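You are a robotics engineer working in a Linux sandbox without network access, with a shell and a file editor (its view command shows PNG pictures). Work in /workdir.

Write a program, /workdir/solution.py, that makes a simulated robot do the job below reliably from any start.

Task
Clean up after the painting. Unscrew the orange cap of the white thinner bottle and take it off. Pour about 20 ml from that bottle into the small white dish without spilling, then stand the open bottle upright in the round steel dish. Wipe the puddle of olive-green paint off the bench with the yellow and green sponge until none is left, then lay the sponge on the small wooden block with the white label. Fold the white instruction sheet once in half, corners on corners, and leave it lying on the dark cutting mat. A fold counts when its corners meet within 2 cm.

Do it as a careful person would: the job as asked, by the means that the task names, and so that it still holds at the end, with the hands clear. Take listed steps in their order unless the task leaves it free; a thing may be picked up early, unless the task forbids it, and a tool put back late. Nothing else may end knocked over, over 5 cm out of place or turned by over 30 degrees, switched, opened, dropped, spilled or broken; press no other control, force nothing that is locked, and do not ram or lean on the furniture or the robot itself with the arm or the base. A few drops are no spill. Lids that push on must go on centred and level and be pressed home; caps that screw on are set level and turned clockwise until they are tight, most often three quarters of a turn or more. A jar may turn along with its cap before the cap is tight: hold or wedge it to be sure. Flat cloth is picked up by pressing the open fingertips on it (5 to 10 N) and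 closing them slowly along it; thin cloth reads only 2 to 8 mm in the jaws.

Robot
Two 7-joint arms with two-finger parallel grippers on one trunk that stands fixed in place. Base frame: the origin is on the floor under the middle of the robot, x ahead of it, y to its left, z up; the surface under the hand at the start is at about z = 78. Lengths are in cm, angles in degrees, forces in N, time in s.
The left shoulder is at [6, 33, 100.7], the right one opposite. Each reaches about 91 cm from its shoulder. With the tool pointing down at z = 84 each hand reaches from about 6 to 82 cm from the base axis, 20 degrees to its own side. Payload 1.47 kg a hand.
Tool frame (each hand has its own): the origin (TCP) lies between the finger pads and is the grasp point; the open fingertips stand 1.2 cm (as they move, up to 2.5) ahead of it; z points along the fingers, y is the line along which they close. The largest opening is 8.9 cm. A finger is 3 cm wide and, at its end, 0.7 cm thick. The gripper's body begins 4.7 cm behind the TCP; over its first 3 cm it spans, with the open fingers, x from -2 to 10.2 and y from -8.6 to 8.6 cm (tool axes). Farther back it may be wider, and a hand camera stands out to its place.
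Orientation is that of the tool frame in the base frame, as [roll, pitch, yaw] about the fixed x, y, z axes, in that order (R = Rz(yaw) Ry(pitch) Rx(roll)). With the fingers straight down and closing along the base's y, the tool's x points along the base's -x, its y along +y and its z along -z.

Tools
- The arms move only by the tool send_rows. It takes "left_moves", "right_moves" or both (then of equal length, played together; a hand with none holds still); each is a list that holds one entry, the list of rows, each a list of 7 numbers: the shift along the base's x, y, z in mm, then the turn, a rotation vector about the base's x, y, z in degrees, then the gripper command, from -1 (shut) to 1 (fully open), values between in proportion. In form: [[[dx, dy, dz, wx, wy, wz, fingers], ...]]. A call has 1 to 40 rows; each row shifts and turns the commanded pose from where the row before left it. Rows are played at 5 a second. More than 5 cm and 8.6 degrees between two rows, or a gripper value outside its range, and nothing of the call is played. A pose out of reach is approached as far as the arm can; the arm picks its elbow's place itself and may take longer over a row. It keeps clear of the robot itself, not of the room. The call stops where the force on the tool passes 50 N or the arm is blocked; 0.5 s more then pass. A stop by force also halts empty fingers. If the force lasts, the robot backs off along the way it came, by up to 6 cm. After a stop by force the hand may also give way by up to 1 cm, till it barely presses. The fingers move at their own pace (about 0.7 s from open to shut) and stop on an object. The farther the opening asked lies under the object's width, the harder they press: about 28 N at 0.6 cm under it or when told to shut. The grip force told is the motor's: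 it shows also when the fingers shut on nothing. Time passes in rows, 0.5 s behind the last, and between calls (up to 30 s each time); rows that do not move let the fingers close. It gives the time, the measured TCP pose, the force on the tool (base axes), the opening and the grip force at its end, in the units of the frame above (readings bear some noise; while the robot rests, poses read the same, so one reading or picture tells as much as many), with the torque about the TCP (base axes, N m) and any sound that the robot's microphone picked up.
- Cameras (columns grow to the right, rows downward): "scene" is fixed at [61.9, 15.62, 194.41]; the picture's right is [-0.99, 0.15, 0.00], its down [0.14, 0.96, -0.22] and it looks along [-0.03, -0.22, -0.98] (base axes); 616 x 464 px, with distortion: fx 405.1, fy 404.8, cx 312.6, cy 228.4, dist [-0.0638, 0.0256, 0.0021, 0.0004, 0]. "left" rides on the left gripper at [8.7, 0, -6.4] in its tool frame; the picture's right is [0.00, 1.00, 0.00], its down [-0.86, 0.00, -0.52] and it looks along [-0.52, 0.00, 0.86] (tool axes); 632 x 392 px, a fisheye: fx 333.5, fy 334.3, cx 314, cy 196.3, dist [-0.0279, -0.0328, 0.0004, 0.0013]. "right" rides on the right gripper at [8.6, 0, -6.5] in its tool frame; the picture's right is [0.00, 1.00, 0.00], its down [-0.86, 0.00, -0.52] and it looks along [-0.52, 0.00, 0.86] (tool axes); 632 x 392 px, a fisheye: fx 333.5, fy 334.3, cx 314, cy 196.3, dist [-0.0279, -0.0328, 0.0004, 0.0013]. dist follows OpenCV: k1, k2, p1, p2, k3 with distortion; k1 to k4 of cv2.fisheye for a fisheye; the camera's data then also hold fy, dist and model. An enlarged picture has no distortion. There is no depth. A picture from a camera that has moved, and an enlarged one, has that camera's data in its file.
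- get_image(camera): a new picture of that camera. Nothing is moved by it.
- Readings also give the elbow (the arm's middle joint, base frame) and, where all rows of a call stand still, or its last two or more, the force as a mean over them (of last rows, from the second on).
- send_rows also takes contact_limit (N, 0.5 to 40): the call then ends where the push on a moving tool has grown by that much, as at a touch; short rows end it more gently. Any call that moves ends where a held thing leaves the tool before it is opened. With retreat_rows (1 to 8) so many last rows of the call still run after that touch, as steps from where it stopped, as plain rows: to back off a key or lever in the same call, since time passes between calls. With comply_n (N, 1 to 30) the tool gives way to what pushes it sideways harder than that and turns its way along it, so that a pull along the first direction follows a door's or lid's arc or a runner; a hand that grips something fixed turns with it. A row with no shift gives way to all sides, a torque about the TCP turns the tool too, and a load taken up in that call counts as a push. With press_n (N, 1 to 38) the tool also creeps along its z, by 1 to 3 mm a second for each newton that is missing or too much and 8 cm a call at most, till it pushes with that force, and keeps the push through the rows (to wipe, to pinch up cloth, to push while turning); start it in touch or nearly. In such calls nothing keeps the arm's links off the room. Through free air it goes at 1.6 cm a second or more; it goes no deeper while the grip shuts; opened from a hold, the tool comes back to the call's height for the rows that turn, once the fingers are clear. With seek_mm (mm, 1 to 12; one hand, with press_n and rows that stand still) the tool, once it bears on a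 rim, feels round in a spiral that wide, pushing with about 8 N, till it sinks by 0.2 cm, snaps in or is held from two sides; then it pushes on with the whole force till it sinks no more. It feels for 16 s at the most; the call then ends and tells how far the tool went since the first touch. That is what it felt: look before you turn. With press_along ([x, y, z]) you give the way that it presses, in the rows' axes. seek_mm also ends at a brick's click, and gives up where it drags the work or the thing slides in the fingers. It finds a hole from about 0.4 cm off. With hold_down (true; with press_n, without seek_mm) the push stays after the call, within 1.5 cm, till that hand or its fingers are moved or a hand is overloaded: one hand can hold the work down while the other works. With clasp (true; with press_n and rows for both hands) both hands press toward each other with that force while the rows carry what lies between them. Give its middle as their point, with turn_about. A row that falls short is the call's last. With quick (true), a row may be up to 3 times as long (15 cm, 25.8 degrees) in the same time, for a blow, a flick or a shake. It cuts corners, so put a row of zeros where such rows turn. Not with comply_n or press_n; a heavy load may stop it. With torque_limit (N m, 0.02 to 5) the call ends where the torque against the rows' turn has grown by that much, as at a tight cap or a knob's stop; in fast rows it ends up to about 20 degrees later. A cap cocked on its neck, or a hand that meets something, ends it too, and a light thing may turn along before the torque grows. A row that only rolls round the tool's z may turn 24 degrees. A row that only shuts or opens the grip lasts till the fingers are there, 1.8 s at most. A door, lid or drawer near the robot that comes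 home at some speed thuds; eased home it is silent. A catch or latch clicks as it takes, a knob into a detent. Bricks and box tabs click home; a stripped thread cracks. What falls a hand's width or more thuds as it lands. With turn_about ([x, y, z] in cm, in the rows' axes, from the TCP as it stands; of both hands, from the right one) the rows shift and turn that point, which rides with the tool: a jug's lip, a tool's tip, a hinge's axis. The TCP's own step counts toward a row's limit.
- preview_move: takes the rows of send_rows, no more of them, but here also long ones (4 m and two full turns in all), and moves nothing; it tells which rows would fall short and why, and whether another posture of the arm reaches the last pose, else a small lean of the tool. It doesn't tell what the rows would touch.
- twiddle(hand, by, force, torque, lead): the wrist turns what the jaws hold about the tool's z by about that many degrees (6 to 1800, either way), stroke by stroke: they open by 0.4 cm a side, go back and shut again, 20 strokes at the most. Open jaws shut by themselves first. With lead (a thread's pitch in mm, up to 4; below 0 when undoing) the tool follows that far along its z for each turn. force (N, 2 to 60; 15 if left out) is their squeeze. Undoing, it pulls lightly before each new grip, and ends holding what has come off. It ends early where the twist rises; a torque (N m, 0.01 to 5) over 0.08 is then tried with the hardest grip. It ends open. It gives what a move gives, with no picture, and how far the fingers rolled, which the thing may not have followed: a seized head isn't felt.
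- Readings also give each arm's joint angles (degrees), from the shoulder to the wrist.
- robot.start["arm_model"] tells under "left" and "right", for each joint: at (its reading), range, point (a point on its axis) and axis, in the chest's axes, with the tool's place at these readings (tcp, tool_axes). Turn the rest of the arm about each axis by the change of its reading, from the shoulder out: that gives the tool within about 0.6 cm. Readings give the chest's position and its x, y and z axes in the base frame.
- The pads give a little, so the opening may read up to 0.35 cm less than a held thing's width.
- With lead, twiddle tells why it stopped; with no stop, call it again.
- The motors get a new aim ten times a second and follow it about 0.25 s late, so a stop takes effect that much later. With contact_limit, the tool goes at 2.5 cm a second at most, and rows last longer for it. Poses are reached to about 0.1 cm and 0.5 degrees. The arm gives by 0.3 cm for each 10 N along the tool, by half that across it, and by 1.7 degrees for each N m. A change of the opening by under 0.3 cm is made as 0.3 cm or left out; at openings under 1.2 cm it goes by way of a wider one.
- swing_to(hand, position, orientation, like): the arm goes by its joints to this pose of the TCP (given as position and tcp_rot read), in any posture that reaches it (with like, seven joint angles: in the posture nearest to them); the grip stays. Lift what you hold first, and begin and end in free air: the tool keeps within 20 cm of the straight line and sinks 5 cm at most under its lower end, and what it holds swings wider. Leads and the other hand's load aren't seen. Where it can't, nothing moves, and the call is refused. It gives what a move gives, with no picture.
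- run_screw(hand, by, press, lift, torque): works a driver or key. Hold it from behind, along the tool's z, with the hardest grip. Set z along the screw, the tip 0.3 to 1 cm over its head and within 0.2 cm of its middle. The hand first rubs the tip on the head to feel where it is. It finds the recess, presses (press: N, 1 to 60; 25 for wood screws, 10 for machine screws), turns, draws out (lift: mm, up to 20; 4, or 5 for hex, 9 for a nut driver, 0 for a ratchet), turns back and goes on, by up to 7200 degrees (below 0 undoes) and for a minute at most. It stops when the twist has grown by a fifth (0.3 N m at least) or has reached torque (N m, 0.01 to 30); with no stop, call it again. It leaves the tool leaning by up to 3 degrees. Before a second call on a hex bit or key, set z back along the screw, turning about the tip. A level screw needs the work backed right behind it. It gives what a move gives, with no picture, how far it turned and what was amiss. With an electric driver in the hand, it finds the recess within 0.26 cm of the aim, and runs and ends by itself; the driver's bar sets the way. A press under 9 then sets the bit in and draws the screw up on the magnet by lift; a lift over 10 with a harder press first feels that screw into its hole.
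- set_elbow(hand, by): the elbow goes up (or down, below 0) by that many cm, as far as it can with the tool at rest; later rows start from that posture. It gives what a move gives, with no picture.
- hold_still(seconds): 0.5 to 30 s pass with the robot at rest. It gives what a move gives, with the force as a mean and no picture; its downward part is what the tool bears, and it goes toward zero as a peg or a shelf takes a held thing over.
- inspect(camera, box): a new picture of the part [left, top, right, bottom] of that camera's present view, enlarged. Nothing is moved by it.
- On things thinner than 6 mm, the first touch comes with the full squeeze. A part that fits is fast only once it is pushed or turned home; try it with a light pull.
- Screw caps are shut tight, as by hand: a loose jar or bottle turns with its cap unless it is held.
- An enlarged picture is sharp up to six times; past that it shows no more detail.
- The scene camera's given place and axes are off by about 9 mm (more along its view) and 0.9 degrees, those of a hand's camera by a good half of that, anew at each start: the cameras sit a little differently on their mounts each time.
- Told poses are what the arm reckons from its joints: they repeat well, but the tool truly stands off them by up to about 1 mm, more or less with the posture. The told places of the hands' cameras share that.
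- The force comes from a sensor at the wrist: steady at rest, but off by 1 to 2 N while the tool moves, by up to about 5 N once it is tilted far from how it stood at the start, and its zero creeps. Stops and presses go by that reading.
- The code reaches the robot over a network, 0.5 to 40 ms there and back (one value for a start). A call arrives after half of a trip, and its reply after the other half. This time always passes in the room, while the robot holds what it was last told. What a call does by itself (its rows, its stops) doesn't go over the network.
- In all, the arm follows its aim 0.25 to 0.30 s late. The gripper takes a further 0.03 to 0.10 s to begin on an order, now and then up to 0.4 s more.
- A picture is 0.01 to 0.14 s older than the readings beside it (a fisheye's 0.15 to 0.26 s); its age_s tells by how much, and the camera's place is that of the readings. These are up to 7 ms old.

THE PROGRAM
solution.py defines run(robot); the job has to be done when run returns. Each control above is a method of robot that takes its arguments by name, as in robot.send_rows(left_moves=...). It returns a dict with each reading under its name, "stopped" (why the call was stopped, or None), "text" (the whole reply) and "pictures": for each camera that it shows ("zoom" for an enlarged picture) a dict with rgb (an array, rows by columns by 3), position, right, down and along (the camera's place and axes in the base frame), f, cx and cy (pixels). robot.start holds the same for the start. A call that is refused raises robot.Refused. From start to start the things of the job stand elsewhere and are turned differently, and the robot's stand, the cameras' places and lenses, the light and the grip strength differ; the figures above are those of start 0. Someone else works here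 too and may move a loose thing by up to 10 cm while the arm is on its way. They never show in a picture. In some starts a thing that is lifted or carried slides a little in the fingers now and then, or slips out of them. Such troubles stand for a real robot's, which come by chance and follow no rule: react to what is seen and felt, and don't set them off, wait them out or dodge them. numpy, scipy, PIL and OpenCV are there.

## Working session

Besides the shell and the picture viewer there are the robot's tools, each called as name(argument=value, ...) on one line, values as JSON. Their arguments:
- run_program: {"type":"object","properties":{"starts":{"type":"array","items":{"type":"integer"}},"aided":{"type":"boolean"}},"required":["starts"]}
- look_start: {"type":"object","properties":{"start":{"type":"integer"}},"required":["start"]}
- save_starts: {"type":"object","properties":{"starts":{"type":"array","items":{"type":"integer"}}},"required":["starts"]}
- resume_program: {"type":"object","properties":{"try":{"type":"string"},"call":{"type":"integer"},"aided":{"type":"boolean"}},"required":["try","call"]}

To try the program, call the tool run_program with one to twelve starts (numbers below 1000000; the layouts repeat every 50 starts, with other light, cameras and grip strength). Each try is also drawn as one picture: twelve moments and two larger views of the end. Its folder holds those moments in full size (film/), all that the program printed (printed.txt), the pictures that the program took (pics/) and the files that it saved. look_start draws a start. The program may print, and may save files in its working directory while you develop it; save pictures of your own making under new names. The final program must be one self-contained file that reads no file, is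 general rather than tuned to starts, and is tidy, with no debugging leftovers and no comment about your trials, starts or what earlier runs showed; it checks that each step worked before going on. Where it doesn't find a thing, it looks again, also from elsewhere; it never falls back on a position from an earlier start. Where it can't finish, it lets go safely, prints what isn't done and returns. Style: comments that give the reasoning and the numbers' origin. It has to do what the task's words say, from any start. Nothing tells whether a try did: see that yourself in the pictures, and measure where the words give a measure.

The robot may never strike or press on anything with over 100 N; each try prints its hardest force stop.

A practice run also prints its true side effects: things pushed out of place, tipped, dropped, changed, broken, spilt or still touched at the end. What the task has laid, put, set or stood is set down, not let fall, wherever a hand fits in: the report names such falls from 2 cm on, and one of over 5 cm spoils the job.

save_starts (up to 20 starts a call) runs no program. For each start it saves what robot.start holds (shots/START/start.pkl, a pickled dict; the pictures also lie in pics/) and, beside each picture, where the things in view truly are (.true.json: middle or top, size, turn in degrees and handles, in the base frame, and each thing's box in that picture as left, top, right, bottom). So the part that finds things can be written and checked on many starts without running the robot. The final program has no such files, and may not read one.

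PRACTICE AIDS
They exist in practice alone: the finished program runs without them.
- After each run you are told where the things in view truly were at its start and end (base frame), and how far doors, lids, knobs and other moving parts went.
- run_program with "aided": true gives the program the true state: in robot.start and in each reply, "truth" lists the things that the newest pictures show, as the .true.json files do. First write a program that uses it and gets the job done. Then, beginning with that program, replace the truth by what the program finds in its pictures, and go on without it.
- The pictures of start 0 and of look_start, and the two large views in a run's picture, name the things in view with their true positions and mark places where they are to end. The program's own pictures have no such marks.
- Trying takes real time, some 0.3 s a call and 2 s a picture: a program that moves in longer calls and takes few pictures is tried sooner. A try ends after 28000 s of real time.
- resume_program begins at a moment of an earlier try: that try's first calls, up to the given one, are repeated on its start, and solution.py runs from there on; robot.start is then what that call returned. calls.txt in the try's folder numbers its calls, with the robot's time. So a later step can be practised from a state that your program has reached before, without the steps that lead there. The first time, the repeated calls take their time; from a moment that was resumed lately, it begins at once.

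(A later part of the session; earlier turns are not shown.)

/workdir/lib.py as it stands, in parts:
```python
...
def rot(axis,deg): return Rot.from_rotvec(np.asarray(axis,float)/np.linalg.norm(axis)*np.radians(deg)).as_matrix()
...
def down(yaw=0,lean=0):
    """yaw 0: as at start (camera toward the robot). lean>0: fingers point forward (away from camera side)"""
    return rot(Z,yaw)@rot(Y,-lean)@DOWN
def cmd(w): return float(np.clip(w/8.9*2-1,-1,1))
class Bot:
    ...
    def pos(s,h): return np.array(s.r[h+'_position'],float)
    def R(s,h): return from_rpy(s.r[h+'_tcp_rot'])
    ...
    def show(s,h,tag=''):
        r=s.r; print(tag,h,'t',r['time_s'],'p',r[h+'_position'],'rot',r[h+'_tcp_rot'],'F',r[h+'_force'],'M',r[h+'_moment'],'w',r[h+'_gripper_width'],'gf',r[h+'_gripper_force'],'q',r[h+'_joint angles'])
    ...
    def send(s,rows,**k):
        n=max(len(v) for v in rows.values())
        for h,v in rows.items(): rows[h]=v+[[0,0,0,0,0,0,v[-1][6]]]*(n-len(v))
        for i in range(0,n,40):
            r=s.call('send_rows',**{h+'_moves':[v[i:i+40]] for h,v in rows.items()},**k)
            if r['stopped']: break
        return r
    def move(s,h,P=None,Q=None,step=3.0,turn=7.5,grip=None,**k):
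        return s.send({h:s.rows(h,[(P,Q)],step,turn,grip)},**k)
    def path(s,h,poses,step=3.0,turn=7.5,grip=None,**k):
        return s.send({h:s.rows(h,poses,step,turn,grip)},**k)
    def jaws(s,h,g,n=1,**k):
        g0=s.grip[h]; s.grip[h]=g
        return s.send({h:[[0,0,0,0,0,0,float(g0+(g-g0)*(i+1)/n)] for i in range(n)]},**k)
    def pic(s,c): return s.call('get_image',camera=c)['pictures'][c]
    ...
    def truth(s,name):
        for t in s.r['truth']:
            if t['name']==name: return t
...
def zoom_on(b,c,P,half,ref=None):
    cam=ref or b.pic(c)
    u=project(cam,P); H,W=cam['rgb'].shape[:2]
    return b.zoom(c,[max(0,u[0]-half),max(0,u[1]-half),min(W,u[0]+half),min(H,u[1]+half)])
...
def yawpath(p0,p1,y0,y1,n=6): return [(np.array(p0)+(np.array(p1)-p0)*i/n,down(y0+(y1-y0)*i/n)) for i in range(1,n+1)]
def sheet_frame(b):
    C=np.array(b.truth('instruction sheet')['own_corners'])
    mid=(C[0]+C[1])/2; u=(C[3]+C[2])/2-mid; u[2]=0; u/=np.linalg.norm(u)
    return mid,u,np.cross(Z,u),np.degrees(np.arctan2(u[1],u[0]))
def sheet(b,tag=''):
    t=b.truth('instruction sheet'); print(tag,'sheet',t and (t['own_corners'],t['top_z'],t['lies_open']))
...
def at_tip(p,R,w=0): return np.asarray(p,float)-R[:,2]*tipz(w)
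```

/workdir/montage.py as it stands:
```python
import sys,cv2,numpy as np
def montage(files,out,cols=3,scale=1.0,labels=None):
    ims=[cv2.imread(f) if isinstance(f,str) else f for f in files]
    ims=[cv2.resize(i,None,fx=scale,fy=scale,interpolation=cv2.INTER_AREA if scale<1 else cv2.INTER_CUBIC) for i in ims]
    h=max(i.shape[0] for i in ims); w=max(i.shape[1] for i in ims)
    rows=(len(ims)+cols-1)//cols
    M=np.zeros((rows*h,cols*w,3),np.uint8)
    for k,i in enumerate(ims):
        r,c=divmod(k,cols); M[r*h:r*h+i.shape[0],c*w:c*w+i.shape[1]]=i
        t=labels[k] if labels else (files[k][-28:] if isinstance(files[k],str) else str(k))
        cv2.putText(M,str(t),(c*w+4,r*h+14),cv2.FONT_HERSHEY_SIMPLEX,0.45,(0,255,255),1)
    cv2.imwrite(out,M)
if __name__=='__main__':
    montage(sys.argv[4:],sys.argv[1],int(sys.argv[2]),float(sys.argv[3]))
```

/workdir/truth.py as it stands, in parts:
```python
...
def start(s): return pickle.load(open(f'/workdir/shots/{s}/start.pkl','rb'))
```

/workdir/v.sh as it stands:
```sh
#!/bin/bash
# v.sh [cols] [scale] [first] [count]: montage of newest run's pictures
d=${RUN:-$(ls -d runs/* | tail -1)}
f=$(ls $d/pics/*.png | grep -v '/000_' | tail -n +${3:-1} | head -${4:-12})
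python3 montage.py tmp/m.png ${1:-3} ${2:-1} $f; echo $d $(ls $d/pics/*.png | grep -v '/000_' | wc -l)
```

resume_program(try="runs/008_start1", call=35, aided=true)

```text
start 1: the program ran to its end; ended at 54 s after 13 calls; force stops 0; side effects: instructions is still touched; sponge was laid on the spill, not wiped over it; picture: runs/009_start1/film.png
truly, at the start (base frame, cm): thinner bottle middle [42.9, -27.0, 83.8], turned 173.0 degrees; white mixing dish middle [32.6, -21.9, 79.1], turned -138.0 degrees; dish top [45.3, 39.7, 79.4], turned 33.0 degrees; sponge middle [30.8, 33.6, 79.6]; wooden display base middle [33.2, -34.9, 78.9], turned 180.0 degrees; instruction sheet middle [65.7, -2.5, 78.3], its own corners [[50.2, 6.8, 78.0], [51.7, -13.9, 78.0], [81.1, -11.8, 78.3], [79.6, 8.9, 78.4]], 100% lying open; cutting mat top [75.3, -1.2, 78.3], turned -90.0 degrees; thinner cap middle [42.9, -27.0, 89.2], turned 173.0 degrees; timer dial middle [57.5, -38.5, 82.8], turned to 0.0 degrees (shut 0.0, open 355.0); black computer mouse middle [63.0, -26.9, 80.1], turned -87.0 degrees; kitchen timer middle [57.5, -38.5, 79.7], turned -90.0 degrees; left mouse button middle [65.3, -25.0, 81.0], turned to -0.0 degrees (shut 0.0, open 2.0); right mouse button middle [65.6, -28.5, 81.0], turned to -0.0 degrees (shut 0.0, open 2.0); steel parts dish middle [45.3, 39.7, 80.1], turned 33.0 degrees; narrow sprue middle [69.8, 20.7, 78.7], turned -90.0 degrees
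truly, at the end (base frame, cm): thinner bottle middle [42.9, -27.0, 83.8], turned 173.0 degrees; white mixing dish middle [32.6, -21.9, 79.1], turned -138.0 degrees; sponge middle [30.8, 33.6, 79.6]; wooden display base middle [33.2, -34.9, 78.9], turned 180.0 degrees; instruction sheet middle [71.5, -1.3, 79.1], its own corners [[74.7, 9.9, 78.3], [77.7, -10.6, 78.4], [81.1, -11.0, 78.3], [79.5, 9.7, 78.3]], 56% lying open; cutting mat top [75.3, -1.2, 78.3], turned -90.0 degrees; thin wire coil middle [83.4, -4.2, 78.4], turned -90.0 degrees; thin black wire middle [85.0, 0.7, 78.3]; curved black tubing middle [65.0, 13.8, 78.4]; narrow sprue middle [69.8, 20.7, 78.7], turned -90.0 degrees; thick wire coil middle [84.3, -8.8, 78.4], turned -90.0 degrees; long black tubing middle [83.2, 8.4, 78.4]; grey silencer middle [87.9, -5.0, 79.0], turned -90.0 degrees; black rubber tyre middle [78.6, 12.2, 79.0]; grey carrier frame middle [89.1, 6.4, 78.7], turned -90.0 degrees; grey mudguard stay middle [86.3, 12.5, 78.8], turned -90.0 degrees
truly, parts that move: timer dial turns from 0 (shut) to 355 (open) degrees: 0 at the start, 0 to 0 on the way, 0 at the end; left mouse button turns from 0 (shut) to 2 (open) degrees: -0 at the start, -0 to -0 on the way, -0 at the end; right mouse button turns from 0 (shut) to 2 (open) degrees: -0 at the start, -0 to -0 on the way, -0 at the end
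 right t 43.9 p [73.21, -1.99, 80.99] rot [140.1, 0.0, 94.4] F [-0.3, 0.7, -1.2] M [-0.07, -0.16, -0.07] w 0.0 gf 22.7 q [27.6, 47.2, -4.7, 87.6, -53.0, 12.5, -19.8]
 sheet ([[77.5, 8.0, 78.3], [78.2, -12.8, 78.4], [82.3, -11.4, 78.3], [80.1, 9.3, 78.4]], 81.8, 0.56)
 right t 46.2 p [73.19, -1.95, 88.03] rot [140.1, 0.0, 94.4] F [-0.5, 0.3, -1.7] M [-0.03, -0.21, -0.04] w 0.0 gf 22.6 q [23.8, 39.4, 1.7, 89.3, -47.7, 19.0, -28.4]
 sheet ([[73.5, 8.1, 87.1], [75.2, -12.5, 86.2], [82.3, -11.4, 78.3], [80.1, 9.3, 78.4]], 87.1, 0.58)
 right t 49.4 p [71.17, -2.15, 87.15] rot [-179.7, -35.0, 3.6] F [0.2, 0.1, -1.7] M [-0.03, -0.13, -0.02] w 8.88 gf 0.0 q [35.7, 37.8, -11.2, 93.7, -22.9, 18.2, 44.9]
 sheet ([[71.8, 9.8, 86.7], [74.9, -10.6, 85.9], [81.1, -11.1, 78.3], [79.7, 9.7, 78.3]], 86.7, 0.59)
 right t 51.5 p [71.16, -2.04, 80.72] rot [179.9, -34.9, 4.4] F [-0.3, 0.6, -0.9] M [-0.07, -0.15, -0.07] w 8.88 gf 0.4 q [37.2, 45.2, -13.8, 93.2, -24.2, 11.6, 48.1]
 sheet ([[71.2, 9.9, 78.3], [74.8, -10.5, 78.4], [80.7, -11.1, 78.3], [79.5, 9.7, 78.3]], 81.9, 0.6)
 right t 53.6 p [74.65, -1.91, 80.58] rot [179.7, -35.1, 10.1] F [0.1, 0.8, -1.4] M [-0.09, -0.11, -0.08] w 8.88 gf 0.1 q [28.8, 49.9, -5.9, 84.5, -23.0, 13.0, 37.3]
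 sheet ([[74.7, 9.9, 78.3], [77.7, -10.6, 78.4], [81.2, -11.0, 78.3], [79.5, 9.7, 78.3]], 81.8, 0.56)
```

```bash
cd /workdir; ./v.sh 4 0.7 3
```

```text
runs/009_start1 9
```

View /workdir/tmp/m.png

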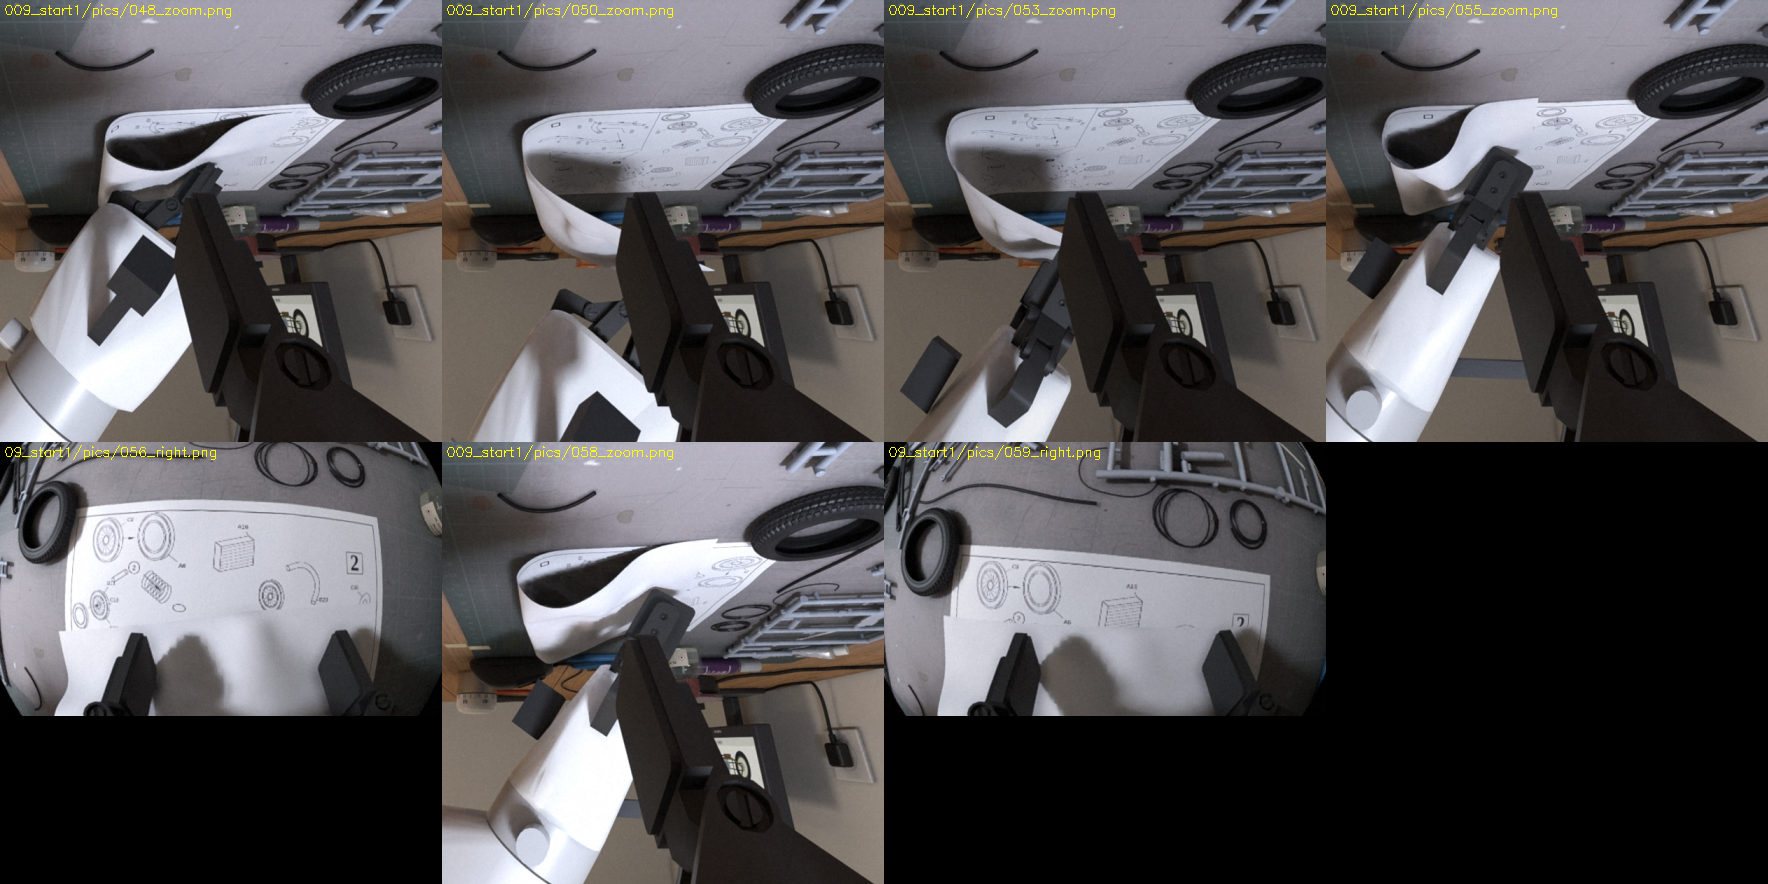

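```bash
cd /workdir; cat >> lib.py <<'E'
def far_frame(b):
    C=np.array(b.truth('instruction sheet')['own_corners'])
    f=(C[2]+C[3])/2; v=C[3]-C[2]; v[2]=0; v/=np.linalg.norm(v); u=np.cross(v,Z); f[2]=78.3
    return f,u,v,np.degrees(np.arctan2(u[1],u[0]))
def folderr(b,tag=''):
    t=b.truth('instruction sheet'); C=np.array(t['own_corners']); f,u,v,_=far_frame(b); M=np.array([u,v,Z])
    print(tag,'left',M@(C[0]-C[3]),'right',M@(C[1]-C[2]),'top',t['top_z'],'far',f,round(_,1))
E
cat > solution.py <<'E'
import sys; sys.path.insert(0,'/workdir')
from lib import *
def run(robot):
    b=Bot(robot)
    sc=robot.start['pictures']['scene']
    mid,u,v,yaw=sheet_frame(b)
    p=mid+u*5.5
    b.path('left',yawpath(b.pos('left'),[p[0],p[1],92],0,yaw+180))
    b.move('left',[p[0],p[1],80.5])
    b.move('left',[p[0],p[1],78],step=0.5,contact_limit=3)
    b.jaws('left',1,n=3,press_n=5)
    b.jaws('left',cmd(7.3),n=6,press_n=5); b.show('left'); sheet(b)
    RB=rot(Z,yaw)@rot(Y,-40)@down(-270)
    t=mid-u*5+Z*8
    b.path('right',yawpath(b.pos('right'),[36,-12,100],0,-270),grip=-1)
    b.move('right',at_tip(t,RB),RB); b.show('right')
    b.move('right',at_tip(mid-u*2+Z*0.8,RB),RB); b.show('right')
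    b.move('right',b.pos('right')+u*3.3,step=1); b.show('right')
    b.move('left',b.pos('left')+Z*2,step=1); b.move('left',b.pos('left')+Z*8+u*3);  sheet(b)
    b.path('left',yawpath(b.pos('left'),mid+u*18+v*18+Z*16,yaw+180,290)); b.show('left'); ref=b.pic('left')
    f,u,v,yaw=far_frame(b); mid=f-u*29.5
    lat=(at_tip(b.pos('right'),-RB)-mid)@v; print('lat',lat)
    for s,z in [(4,2.5),(7,6),(11,8),(16,8),(20,6.5),(23,4),(24,1)]:
        b.move('right',at_tip(mid+u*s+v*lat+Z*z,RB),RB,step=1); folderr(b,(s,z))
    b.pic('right'); zoom_on(b,'left',mid+u*22,130,ref)
E
```

```text
(no output)
```

run_program(starts=[1], aided=true)

```text
start 1: the program ran to its end; ended at 43 s after 22 calls; force stops 0; side effects: instructions is still touched; sponge was laid on the spill, not wiped over it; picture: runs/010_start1/film.png
truly, at the start (base frame, cm): thinner bottle middle [42.9, -27.0, 83.8], turned 173.0 degrees; white mixing dish middle [32.6, -21.9, 79.1], turned -138.0 degrees; dish top [45.3, 39.7, 79.4], turned 33.0 degrees; sponge middle [30.8, 33.6, 79.6]; wooden display base middle [33.2, -34.9, 78.9], turned 180.0 degrees; instruction sheet middle [65.7, -2.5, 78.3], its own corners [[50.2, 6.8, 78.0], [51.7, -13.9, 78.0], [81.1, -11.8, 78.3], [79.6, 8.9, 78.4]], 100% lying open; cutting mat top [75.3, -1.2, 78.3], turned -90.0 degrees; thinner cap middle [42.9, -27.0, 89.2], turned 173.0 degrees; timer dial middle [57.5, -38.5, 82.8], turned to 0.0 degrees (shut 0.0, open 355.0); black computer mouse middle [63.0, -26.9, 80.1], turned -87.0 degrees; kitchen timer middle [57.5, -38.5, 79.7], turned -90.0 degrees; left mouse button middle [65.3, -25.0, 81.0], turned to -0.0 degrees (shut 0.0, open 2.0); right mouse button middle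 [65.6, -28.5, 81.0], turned to -0.0 degrees (shut 0.0, open 2.0); steel parts dish middle [45.3, 39.7, 80.1], turned 33.0 degrees; narrow sprue middle [69.8, 20.7, 78.7], turned -90.0 degrees
truly, at the end (base frame, cm): thinner bottle middle [42.9, -27.0, 83.8], turned 173.0 degrees; white mixing dish middle [32.6, -21.9, 79.1], turned -138.0 degrees; sponge middle [30.8, 33.6, 79.6]; wooden display base middle [33.2, -34.9, 78.9], turned 180.0 degrees; instruction sheet middle [72.6, -3.1, 79.2], its own corners [[73.0, 9.5, 80.5], [80.2, -9.4, 78.4], [83.0, -13.3, 78.3], [80.8, 7.4, 78.4]], 60% lying open; cutting mat top [75.3, -1.2, 78.3], turned -90.0 degrees; thin black wire middle [85.1, 1.1, 78.3]; thin wire coil middle [85.2, -4.0, 78.4], turned -97.0 degrees; long black tubing middle [83.2, 8.4, 78.4]; thick wire coil middle [85.6, -8.9, 78.4], turned -84.0 degrees; black rubber tyre middle [78.7, 12.2, 79.0]; grey silencer middle [87.9, -5.0, 79.0], turned -90.0 degrees; curved black tubing middle [65.0, 13.8, 78.4]; narrow sprue middle [69.8, 20.7, 78.7], turned -90.0 degrees; grey carrier frame middle [89.1, 6.4, 78.7], turned -90.0 degrees; grey mudguard stay middle [86.3, 12.5, 78.8], turned -90.0 degrees
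truly, parts that move: timer dial turns from 0 (shut) to 355 (open) degrees: 0 at the start, 0 to 0 on the way, 0 at the end; left mouse button turns from 0 (shut) to 2 (open) degrees: -0 at the start, -0 to -0 on the way, -0 at the end; right mouse button turns from 0 (shut) to 2 (open) degrees: -0 at the start, -0 to -0 on the way, -0 at the end
  stopped: send_rows stopped in row 4 (left hand): the force on the tool changed by as much as was asked; the commanded pose now lies on the row's line, as far along as the tool got
 left t 12.7 p [56.46, -3.39, 79.88] rot [179.5, -0.4, 4.0] F [-0.3, -2.0, 6.7] M [-0.11, -0.02, -0.01] w 7.41 gf 2.8 q [41.7, 40.1, -7.6, 88.8, 6.4, 50.9, 35.9]
 sheet ([[50.1, 6.2, 78.0], [51.7, -13.4, 78.1], [77.9, -13.9, 79.2], [78.6, 6.9, 78.3]], 83.7, 0.92)
 right t 23.2 p [44.28, -4.02, 88.03] rot [-140.0, -0.1, -85.8] F [0.1, 0.5, -1.9] M [-0.05, -0.19, -0.05] w 0.0 gf 23.3 q [-44.8, -20.9, 83.1, 146.8, -46.5, 5.0, 175.1]
 right t 24.4 p [47.31, -3.78, 80.87] rot [-139.9, 0.1, -86.1] F [-0.3, 0.4, -1.3] M [-0.05, -0.16, -0.05] w 0.0 gf 22.9 q [-74.2, -37.3, 109.9, 142.8, -38.7, -11.4, 176.5]
 right t 25.8 p [50.62, -3.51, 80.86] rot [-139.9, 0.2, -86.0] F [-1.0, 0.8, -1.7] M [-0.08, -0.19, -0.09] w 0.0 gf 23.0 q [-83.8, -37.2, 115.8, 137.3, -39.1, -10.9, 173.9]
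  stopped: send_rows stopped in row 2 (left hand): the held thing left the tool; the commanded pose is now the measured one
 sheet ([[50.5, 6.7, 79.0], [52.1, -13.4, 78.9], [81.5, -11.4, 78.3], [79.8, 9.3, 78.4]], 80.7, 1.0)
 left t 32.2 p [67.72, 15.58, 94.24] rot [179.8, 0.1, 109.9] F [0.2, -0.2, 0.0] M [0.03, 0.01, 0.0] w 7.28 gf 0.1 q [34.0, 38.8, -28.3, 70.5, 17.9, 74.8, 116.4]
lat -0.05142693988342773
(4, 2.5) left [-28.89  -0.36   3.2 ] right [-28.94   0.34   2.8 ] top 82.8 far [82.7 -1.1 78.3] 3.9
(7, 6) left [-26.57   0.02   6.9 ] right [-26.33   0.5    7.1 ] top 86.0 far [83.05 -1.25 78.3 ] 4.1
(11, 8) left [-23.14   0.51   8.8 ] right [-21.97   1.31  10.9 ] top 89.2 far [83.2  -1.25 78.3 ] 5.0
(16, 8) left [-17.56   1.21   9.5 ] right [-14.18   2.    11.3 ] top 89.6 far [83.15 -1.25 78.3 ] 5.2
(20, 6.5) left [-13.27   1.91   7.9 ] right [-7.4  3.2  7.7] top 86.3 far [82.9  -1.85 78.3 ] 6.1
(23, 4) left [-9.19  2.54  5.1 ] right [-3.42  3.97  2.9 ] top 84.5 far [82.35 -2.55 78.3 ] 5.8
(24, 1) left [-7.53  2.91  2.1 ] right [-2.27  4.16  0.1 ] top 81.5 far [81.9  -2.95 78.3 ] 6.1
```

```bash
cd /workdir; ./v.sh 3 0.8; tail -1 $(ls -d runs/* | tail -1)/calls.txt
```

```text
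runs/010_start1 3
22 43.2 s inspect
```

View /workdir/tmp/m.png

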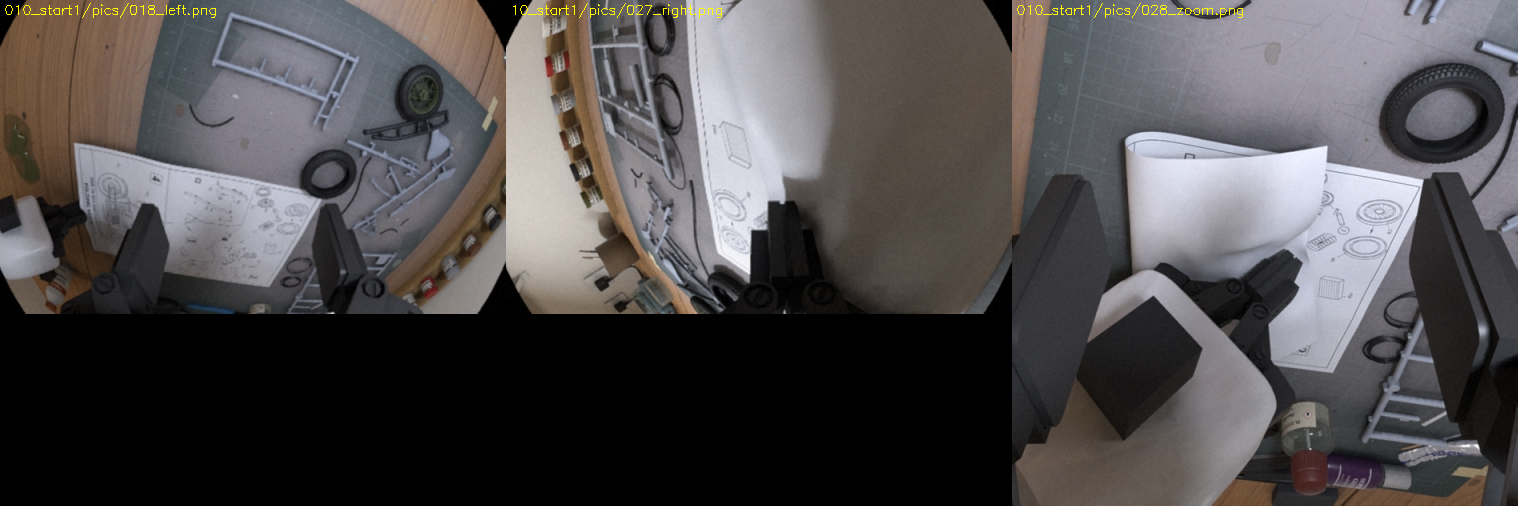

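```bash
cd /workdir; cat > solution.py <<'E'
import sys; sys.path.insert(0,'/workdir')
from lib import *
def lean(az,l,yaw): 
    """tool leaned by l toward azimuth az; yaw is relative to az"""
    return rot(Z,az)@rot(Y,-l)@down(yaw)
def run(robot):
    b=Bot(robot)
    sc=robot.start['pictures']['scene']
    mid,u,v,yaw=sheet_frame(b)
    S=lambda s,y,z=0: mid+u*s+v*y+Z*z
    p=S(5.2,10.4-5.2)
    b.path('left',yawpath(b.pos('left'),[p[0],p[1],92],0,yaw+225))
    b.move('left',[p[0],p[1],80.5])
    b.move('left',[p[0],p[1],78],step=0.5,contact_limit=3)
    b.jaws('left',1,n=3,press_n=5)
    b.jaws('left',cmd(7.3),n=6,press_n=5); b.show('left'); sheet(b)
    RB=lean(yaw+15,40,-90); d=rot(Z,yaw+15)@X
    b.path('right',yawpath(b.pos('right'),[36,-12,100],0,-90),grip=-1)
    b.move('right',at_tip(S(0,0,8)-5*d,RB),RB)
    b.move('right',at_tip(S(0,0,0.75)-2.5*d,RB),RB); b.show('right'); b.pic('right')
    b.move('right',b.pos('right')+d*4,step=1); b.show('right'); b.pic('right')
    b.move('left',b.pos('left')+Z*2,step=1); b.move('left',b.pos('left')+Z*6+u*2+v*2,grip=-1);  sheet(b); b.pic('right')
    RA=lean(yaw-60,35,270)
    b.move('left',at_tip(S(20,7.5,6),RA),RA);b.move('left',at_tip(S(20,7.5,1.5),RA),RA); b.move('left',b.pos('left')-2*Z,step=0.5,contact_limit=5); b.show('left'); ref=b.pic('left')
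    f,u,v,yaw=far_frame(b); mid=f-u*29.5; folderr(b)
    RB=lean(yaw,40,-90)
    b.move('right',at_tip(S(3,0,3),RB),RB,step=1); folderr(b)
    RB=lean(yaw,40,-180)
    b.move('right',at_tip(S(3.5,0,3.5),RB),RB,step=1); folderr(b); b.pic('right')
    b.move('right',at_tip(S(3.5,0,3.5),RB,8.9),RB,grip=1); b.jaws('right',1); folderr(b); b.pic('right'); b.pic('left')
    for s,z in [(7,5),(10,7.5)]:
        b.move('right',at_tip(S(s,0,z),RB,8.9),RB,step=1); folderr(b,(s,z)); b.pic('right')
    b.move('left',b.pos('left')+Z*2,step=1); b.move('left',b.pos('left')+Z*6+v*10)
    for s,z in [(15,8.5),(19,7.5),(22.5,4.5),(23.5,1.5)]:
        b.move('right',at_tip(S(s,0,z),RB,8.9),RB,step=1); folderr(b,(s,z))
    b.pic('right'); b.pic('left')
E
```

```text
(no output)
```

run_program(starts=[1], aided=true)

```text
start 1: the program ran to its end; ended at 47 s after 37 calls; force stops 0; side effects: sponge was laid on the spill, not wiped over it; picture: runs/011_start1/film.png
truly, at the start (base frame, cm): thinner bottle middle [42.9, -27.0, 83.8], turned 173.0 degrees; white mixing dish middle [32.6, -21.9, 79.1], turned -138.0 degrees; dish top [45.3, 39.7, 79.4], turned 33.0 degrees; sponge middle [30.8, 33.6, 79.6]; wooden display base middle [33.2, -34.9, 78.9], turned 180.0 degrees; instruction sheet middle [65.7, -2.5, 78.3], its own corners [[50.2, 6.8, 78.0], [51.7, -13.9, 78.0], [81.1, -11.8, 78.3], [79.6, 8.9, 78.4]], 100% lying open; cutting mat top [75.3, -1.2, 78.3], turned -90.0 degrees; thinner cap middle [42.9, -27.0, 89.2], turned 173.0 degrees; timer dial middle [57.5, -38.5, 82.8], turned to 0.0 degrees (shut 0.0, open 355.0); black computer mouse middle [63.0, -26.9, 80.1], turned -87.0 degrees; kitchen timer middle [57.5, -38.5, 79.7],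 turned -90.0 degrees; left mouse button middle [65.3, -25.0, 81.0], turned to -0.0 degrees (shut 0.0, open 2.0); right mouse button middle [65.6, -28.5, 81.0], turned to -0.0 degrees (shut 0.0, open 2.0); steel parts dish middle [45.3, 39.7, 80.1], turned 33.0 degrees; narrow sprue middle [69.8, 20.7, 78.7], turned -90.0 degrees
truly, at the end (base frame, cm): thinner bottle middle [42.9, -27.0, 83.8], turned 173.0 degrees; white mixing dish middle [32.6, -21.9, 79.1], turned -138.0 degrees; sponge middle [30.8, 33.6, 79.6]; wooden display base middle [33.2, -34.9, 78.9], turned 180.0 degrees; instruction sheet middle [65.3, -2.2, 78.3], its own corners [[50.0, 7.2, 78.0], [51.3, -13.6, 78.0], [80.7, -11.6, 78.3], [79.4, 9.1, 78.4]], 100% lying open; cutting mat top [75.3, -1.2, 78.3], turned -90.0 degrees; thin wire coil middle [83.4, -4.2, 78.4], turned -90.0 degrees; narrow sprue middle [69.8, 20.7, 78.7], turned -90.0 degrees; curved black tubing middle [65.0, 13.8, 78.4]; thin black wire middle [85.0, 0.7, 78.3]; thick wire coil middle [84.3, -8.8, 78.4], turned -90.0 degrees; long black tubing middle [83.2, 8.4, 78.4]; black rubber tyre middle [78.7, 12.2, 79.0]; grey silencer middle [87.9, -5.0, 79.0], turned -90.0 degrees; grey carrier frame middle [89.1, 6.4, 78.7], turned -90.0 degrees; short sprue middle [84.5, 16.4, 78.7], turned -90.0 degrees
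truly, parts that move: timer dial turns from 0 (shut) to 355 (open) degrees: 0 at the start, 0 to 0 on the way, 0 at the end; left mouse button turns from 0 (shut) to 2 (open) degrees: -0 at the start, -0 to -0 on the way, -0 at the end; right mouse button turns from 0 (shut) to 2 (open) degrees: -0 at the start, -0 to -0 on the way, -0 at the end
  stopped: send_rows stopped in row 4 (left hand): the force on the tool changed by as much as was asked; the commanded pose now lies on the row's line, as far along as the tool got
 left t 13.5 p [56.05, 1.76, 80.04] rot [178.9, -0.1, 48.8] F [2.2, -1.9, 6.9] M [-0.21, -0.2, 0.0] w 7.43 gf 3.2 q [38.1, 33.8, -7.1, 99.3, 5.6, 46.1, 77.2]
 sheet ([[50.1, 7.0, 78.0], [51.5, -13.8, 78.0], [81.0, -11.7, 78.3], [79.5, 9.1, 78.4]], 78.4, 1.0)
 right t 20.1 p [47.0, -4.92, 80.72] rot [140.1, -0.2, 109.2] F [0.3, 1.2, -0.9] M [-0.1, -0.08, -0.1] w 0.0 gf 22.9 q [36.5, 14.3, -5.0, 132.4, -130.4, 9.0, 51.3]
 right t 21.7 p [50.81, -3.65, 80.72] rot [140.2, -0.2, 109.2] F [-0.5, 1.2, -1.7] M [-0.09, -0.22, -0.12] w 0.0 gf 22.7 q [35.9, 19.9, -6.6, 124.6, -126.3, 6.0, 46.1]
 sheet ([[49.9, 7.2, 78.0], [51.3, -13.6, 78.0], [80.7, -11.6, 78.3], [79.3, 9.1, 78.4]], 78.4, 1.0)
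  stopped: send_rows stopped in row 4 (left hand): the force on the tool changed by as much as was asked; the commanded pose now lies on the row's line, as far along as the tool got
 left t 28.4 p [69.54, 6.54, 80.64] rot [144.8, 0.2, 34.2] F [0.8, 0.1, 1.4] M [0.05, 0.08, -0.03] w 0.0 gf 21.9 q [6.3, 41.3, 17.0, 98.0, 37.3, 17.4, 17.4]
 left [-29.46   0.09  -0.4 ] right [-29.57  -0.    -0.3 ] top 78.4 far [80.1  -1.25 78.3 ] 3.9
 left [-29.56  -0.05  -0.4 ] right [-29.47  -0.15  -0.3 ] top 78.4 far [80.05 -1.25 78.3 ] 3.6
 left [-29.56  -0.05  -0.4 ] right [-29.47  -0.15  -0.3 ] top 78.4 far [80.05 -1.25 78.3 ] 3.6
 left [-29.56  -0.05  -0.4 ] right [-29.47  -0.15  -0.3 ] top 78.4 far [80.05 -1.25 78.3 ] 3.6
(7, 5) left [-29.56  -0.05  -0.4 ] right [-29.47  -0.15  -0.3 ] top 78.4 far [80.05 -1.25 78.3 ] 3.6
(10, 7.5) left [-29.56  -0.05  -0.4 ] right [-29.47  -0.15  -0.3 ] top 78.4 far [80.05 -1.25 78.3 ] 3.6
(15, 8.5) left [-29.46  -0.05  -0.4 ] right [-29.47  -0.15  -0.3 ] top 78.4 far [80.05 -1.25 78.3 ] 3.6
(19, 7.5) left [-29.46  -0.05  -0.4 ] right [-29.47  -0.15  -0.3 ] top 78.4 far [80.05 -1.25 78.3 ] 3.6
(22.5, 4.5) left [-29.46  -0.05  -0.4 ] right [-29.47  -0.15  -0.3 ] top 78.4 far [80.05 -1.25 78.3 ] 3.6
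(23.5, 1.5) left [-29.46  -0.05  -0.4 ] right [-29.47  -0.15  -0.3 ] top 78.4 far [80.05 -1.25 78.3 ] 3.6
```

```bash
cd /workdir; ./v.sh 4 0.7; tail -1 $(ls -d runs/* | tail -1)/calls.txt
```

```text
runs/011_start1 11
37 46.6 s get_image
```

View /workdir/tmp/m.png

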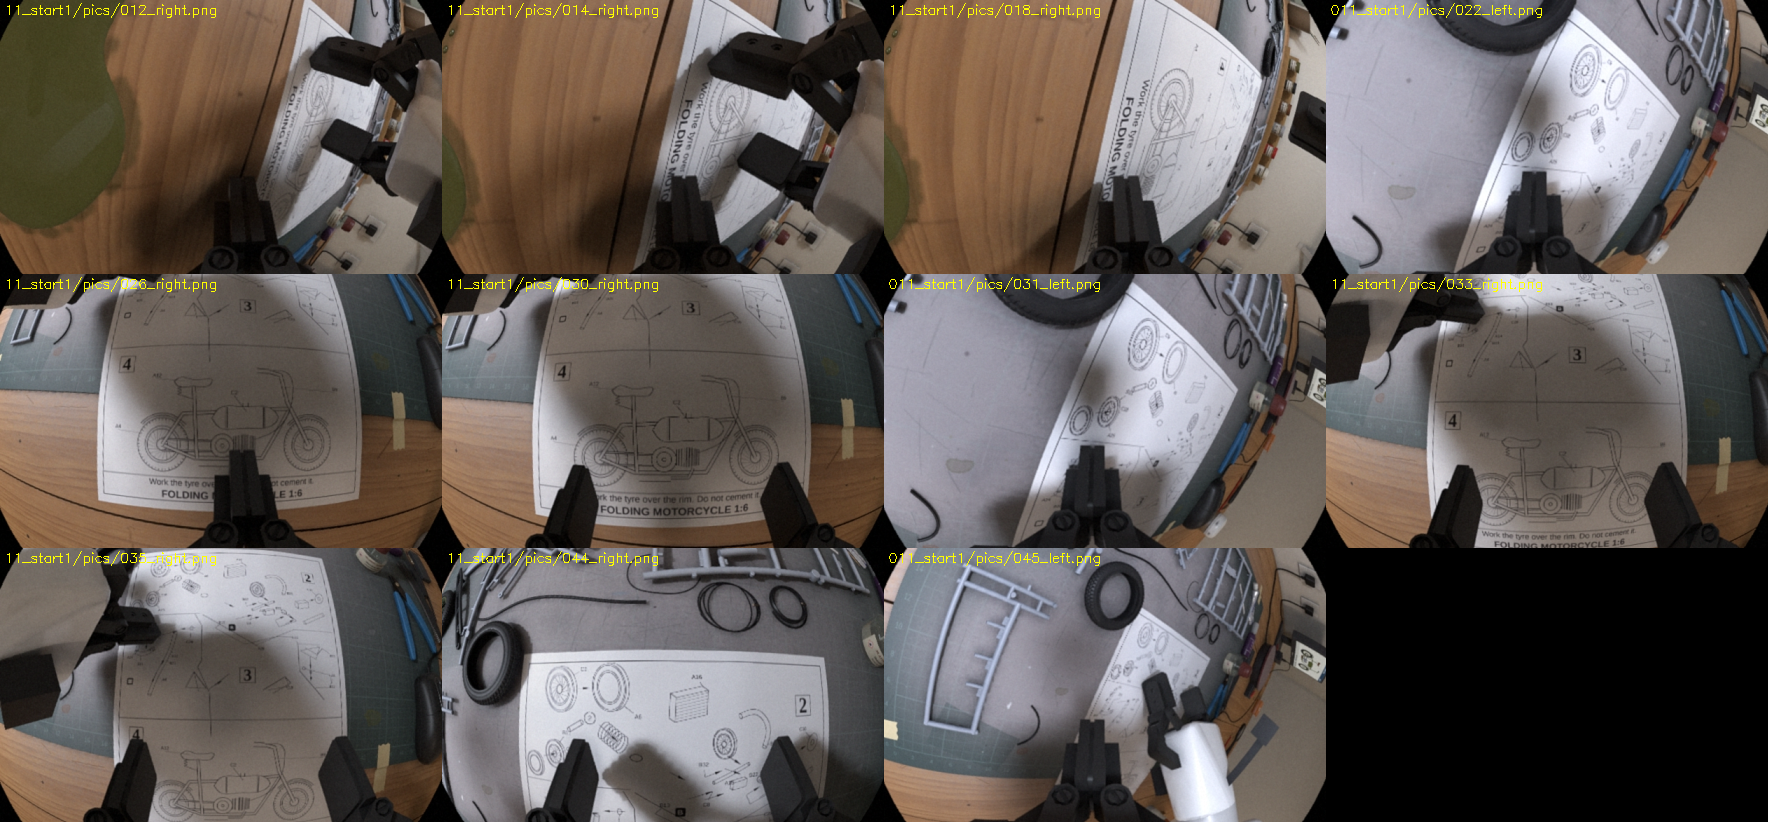

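```bash
cd /workdir; cat >> lib.py <<'E'
def lean(az,l,yaw): return rot(Z,az)@rot(Y,-l)@down(yaw)
def wrench(b,h): return np.array(b.r[h+'_force']),np.array(b.r[h+'_moment'])
def level(b,h,M0,N=8):
    for i in range(6):
        b.jaws(h,b.grip[h],n=3,press_n=N); F,M=wrench(b,h); R=b.R(h)
        off=-100*((M-M0)@R[:,0])/max(F[2],1); print('off',off,F,M,b.pos(h),b.r[h+'_tcp_rot'])
        if abs(off)<1.5: break
        b.send({h:[[0,0,0,*(R[:,0]*-np.clip(off/4.8,-1,1)*0.8),b.grip[h]]]},press_n=N)
E
python3 - <<'E'
s=open('/workdir/solution.py').read()
s=s.replace("""    b.move('left',[p[0],p[1],78],step=0.5,contact_limit=3)
    b.jaws('left',1,n=3,press_n=5)
    b.jaws('left',cmd(7.3),n=6,press_n=5)""","""    M0=wrench(b,'left')[1]
    b.move('left',[p[0],p[1],78],step=0.5,contact_limit=3)
    level(b,'left',M0)
    b.jaws('left',cmd(7.3),n=6,press_n=8)""").replace("RB=lean(yaw+15,40,-90); d=rot(Z,yaw+15)@X","RB=lean(yaw,35,-90); d=u").replace("S(0,0,8)","S(0,1.5,8)").replace("S(0,0,0.75)","S(0,1.5,0.7)").replace("+d*4,","+d*4.3,")
open('/workdir/solution.py','w').write(s)
E
```

```text
(no output)
```

run_program(starts=[1], aided=true)

```text
start 1: the program ran to its end; ended at 50 s after 39 calls; force stops 0; side effects: instructions is still touched; sponge was laid on the spill, not wiped over it; picture: runs/012_start1/film.png
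truly, at the start (base frame, cm): thinner bottle middle [42.9, -27.0, 83.8], turned 173.0 degrees; white mixing dish middle [32.6, -21.9, 79.1], turned -138.0 degrees; dish top [45.3, 39.7, 79.4], turned 33.0 degrees; sponge middle [30.8, 33.6, 79.6]; wooden display base middle [33.2, -34.9, 78.9], turned 180.0 degrees; instruction sheet middle [65.7, -2.5, 78.3], its own corners [[50.2, 6.8, 78.0], [51.7, -13.9, 78.0], [81.1, -11.8, 78.3], [79.6, 8.9, 78.4]], 100% lying open; cutting mat top [75.3, -1.2, 78.3], turned -90.0 degrees; thinner cap middle [42.9, -27.0, 89.2], turned 173.0 degrees; timer dial middle [57.5, -38.5, 82.8], turned to 0.0 degrees (shut 0.0, open 355.0); black computer mouse middle [63.0, -26.9, 80.1], turned -87.0 degrees; kitchen timer middle [57.5, -38.5, 79.7], turned -90.0 degrees; left mouse button middle [65.3, -25.0, 81.0], turned to -0.0 degrees (shut 0.0, open 2.0); right mouse button middle [65.6, -28.5, 81.0], turned to -0.0 degrees (shut 0.0, open 2.0); steel parts dish middle [45.3, 39.7, 80.1], turned 33.0 degrees; narrow sprue middle [69.8, 20.7, 78.7], turned -90.0 degrees
truly, at the end (base frame, cm): thinner bottle middle [42.9, -27.0, 83.8], turned 173.0 degrees; white mixing dish middle [32.6, -21.9, 79.1], turned -138.0 degrees; sponge middle [30.8, 33.6, 79.6]; wooden display base middle [33.2, -34.9, 78.9], turned 180.0 degrees; instruction sheet middle [74.5, -1.4, 79.2], its own corners [[78.8, 9.4, 79.4], [81.5, -11.1, 78.5], [83.8, -10.6, 78.7], [81.1, 10.0, 78.3]], 51% lying open; cutting mat top [75.3, -1.2, 78.3], turned -90.0 degrees; thin wire coil middle [84.4, -4.2, 78.4], turned -81.0 degrees; thin black wire middle [85.0, 0.7, 78.3]; narrow sprue middle [69.8, 20.7, 78.7], turned -90.0 degrees; curved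 black tubing middle [65.0, 13.8, 78.4]; thick wire coil middle [84.6, -8.8, 78.4], turned -88.0 degrees; long black tubing middle [83.2, 8.4, 78.4]; grey silencer middle [87.9, -5.0, 79.0], turned -90.0 degrees; black rubber tyre middle [79.2, 12.4, 79.0]; grey carrier frame middle [89.1, 6.4, 78.7], turned -90.0 degrees; grey mudguard stay middle [86.3, 12.5, 78.8], turned -90.0 degrees
truly, parts that move: timer dial turns from 0 (shut) to 355 (open) degrees: 0 at the start, 0 to 0 on the way, 0 at the end; left mouse button turns from 0 (shut) to 2 (open) degrees: -0 at the start, -0 to -0 on the way, -0 at the end; right mouse button turns from 0 (shut) to 2 (open) degrees: -0 at the start, -0 to -0 on the way, -0 at the end
topped in row 5 (left hand): the force on the tool changed by as much as was asked; the commanded pose now lies on the row's line, as far along as the tool got
off 5.148817602487976 [ 0.5 -0.7  5.3] [-0.13 -0.19  0.  ] [55.94  1.9  79.46] [179.4, -0.1, 48.9]
off 0.5783150769347745 [-0.3 -0.4  8.3] [-0.04  0.03 -0.01] [55.97  1.89 79.41] [178.9, -0.1, 48.8]
 left t 15.8 p [56.11, 1.8, 79.96] rot [178.0, -0.1, 48.7] F [2.6, -2.1, 8.9] M [-0.16, -0.11, 0.0] w 7.48 gf 3.9 q [38.0, 33.4, -7.0, 100.3, 5.8, 44.7, 76.8]
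 sheet ([[51.0, 6.3, 78.0], [51.6, -13.7, 78.1], [81.0, -11.6, 78.3], [79.5, 9.1, 78.4]], 80.1, 1.0)
 right t 22.2 p [46.87, -2.33, 80.84] rot [144.9, 0.0, 94.2] F [-0.2, 0.3, -1.3] M [-0.02, -0.14, -0.02] w 0.0 gf 22.8 q [51.5, 15.5, -14.6, 133.0, -82.4, 15.1, 22.3]
 right t 23.8 p [50.76, -1.86, 80.83] rot [144.5, 0.0, 94.6] F [-9.0, -1.2, -0.4] M [0.03, -0.78, 0.02] w 0.0 gf 23.1 q [51.5, 20.4, -17.9, 127.2, -78.6, 11.9, 16.9]
  stopped: send_rows stopped in row 2 (left hand): the held thing left the tool; the commanded pose is now the measured one
 sheet ([[51.9, 7.0, 78.3], [53.6, -13.5, 79.1], [83.0, -11.1, 78.4], [81.2, 9.7, 78.4]], 79.9, 1.0)
  stopped: send_rows stopped in row 4 (left hand): the force on the tool changed by as much as was asked; the commanded pose now lies on the row's line, as far along as the tool got
 left t 31.3 p [69.63, 6.56, 80.63] rot [144.9, 0.0, 34.1] F [0.4, 0.2, 2.0] M [0.07, 0.09, -0.02] w 0.0 gf 23.1 q [6.4, 41.3, 17.0, 97.9, 36.9, 17.3, 17.5]
 left [-29.42  -0.05   0.  ] right [-29.51   0.06   0.5 ] top 79.7 far [82.2  -0.75 78.3 ] 5.0
 left [-26.43  -1.35   1.4 ] right [-26.54  -0.53   6.7 ] top 85.6 far [82.4 -0.3 78.3] 6.6
 left [-27.06  -0.82   7.6 ] right [-28.2   -0.29   3.8 ] top 86.0 far [82.35 -0.45 78.3 ] 6.3
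 left [-27.31  -0.11   6.8 ] right [-27.31  -0.11   6.  ] top 85.3 far [82.45 -0.3  78.3 ] 6.9
(7, 5) left [-21.9   -0.36  10.3 ] right [-22.5   -0.29   9.  ] top 88.6 far [82.45 -0.3  78.3 ] 6.9
(10, 7.5) left [-19.3   -0.48  12.7 ] right [-18.69  -0.45  11.6 ] top 91.0 far [82.45 -0.3  78.3 ] 6.9
(15, 8.5) left [-12.22  -0.23  12.3 ] right [-12.02  -0.25  11.4 ] top 90.6 far [82.45 -0.3  78.3 ] 6.9
(19, 7.5) left [-7.17 -0.14  8.9 ] right [-6.86 -0.07  7.6 ] top 87.2 far [82.45 -0.3  78.3 ] 6.9
(22.5, 4.5) left [-3.35 -0.2   2.3 ] right [-3.73 -0.05  0.5 ] top 83.5 far [82.45 -0.3  78.3 ] 6.9
(23.5, 1.5) left [-2.36 -0.3   1.1 ] right [-2.35 -0.2  -0.2 ] top 82.4 far [82.45 -0.3  78.3 ] 7.5
```

```bash
cd /workdir; ./v.sh 4 0.7; tail -1 $(ls -d runs/* | tail -1)/calls.txt
```

```text
runs/012_start1 11
39 50.1 s get_image
```

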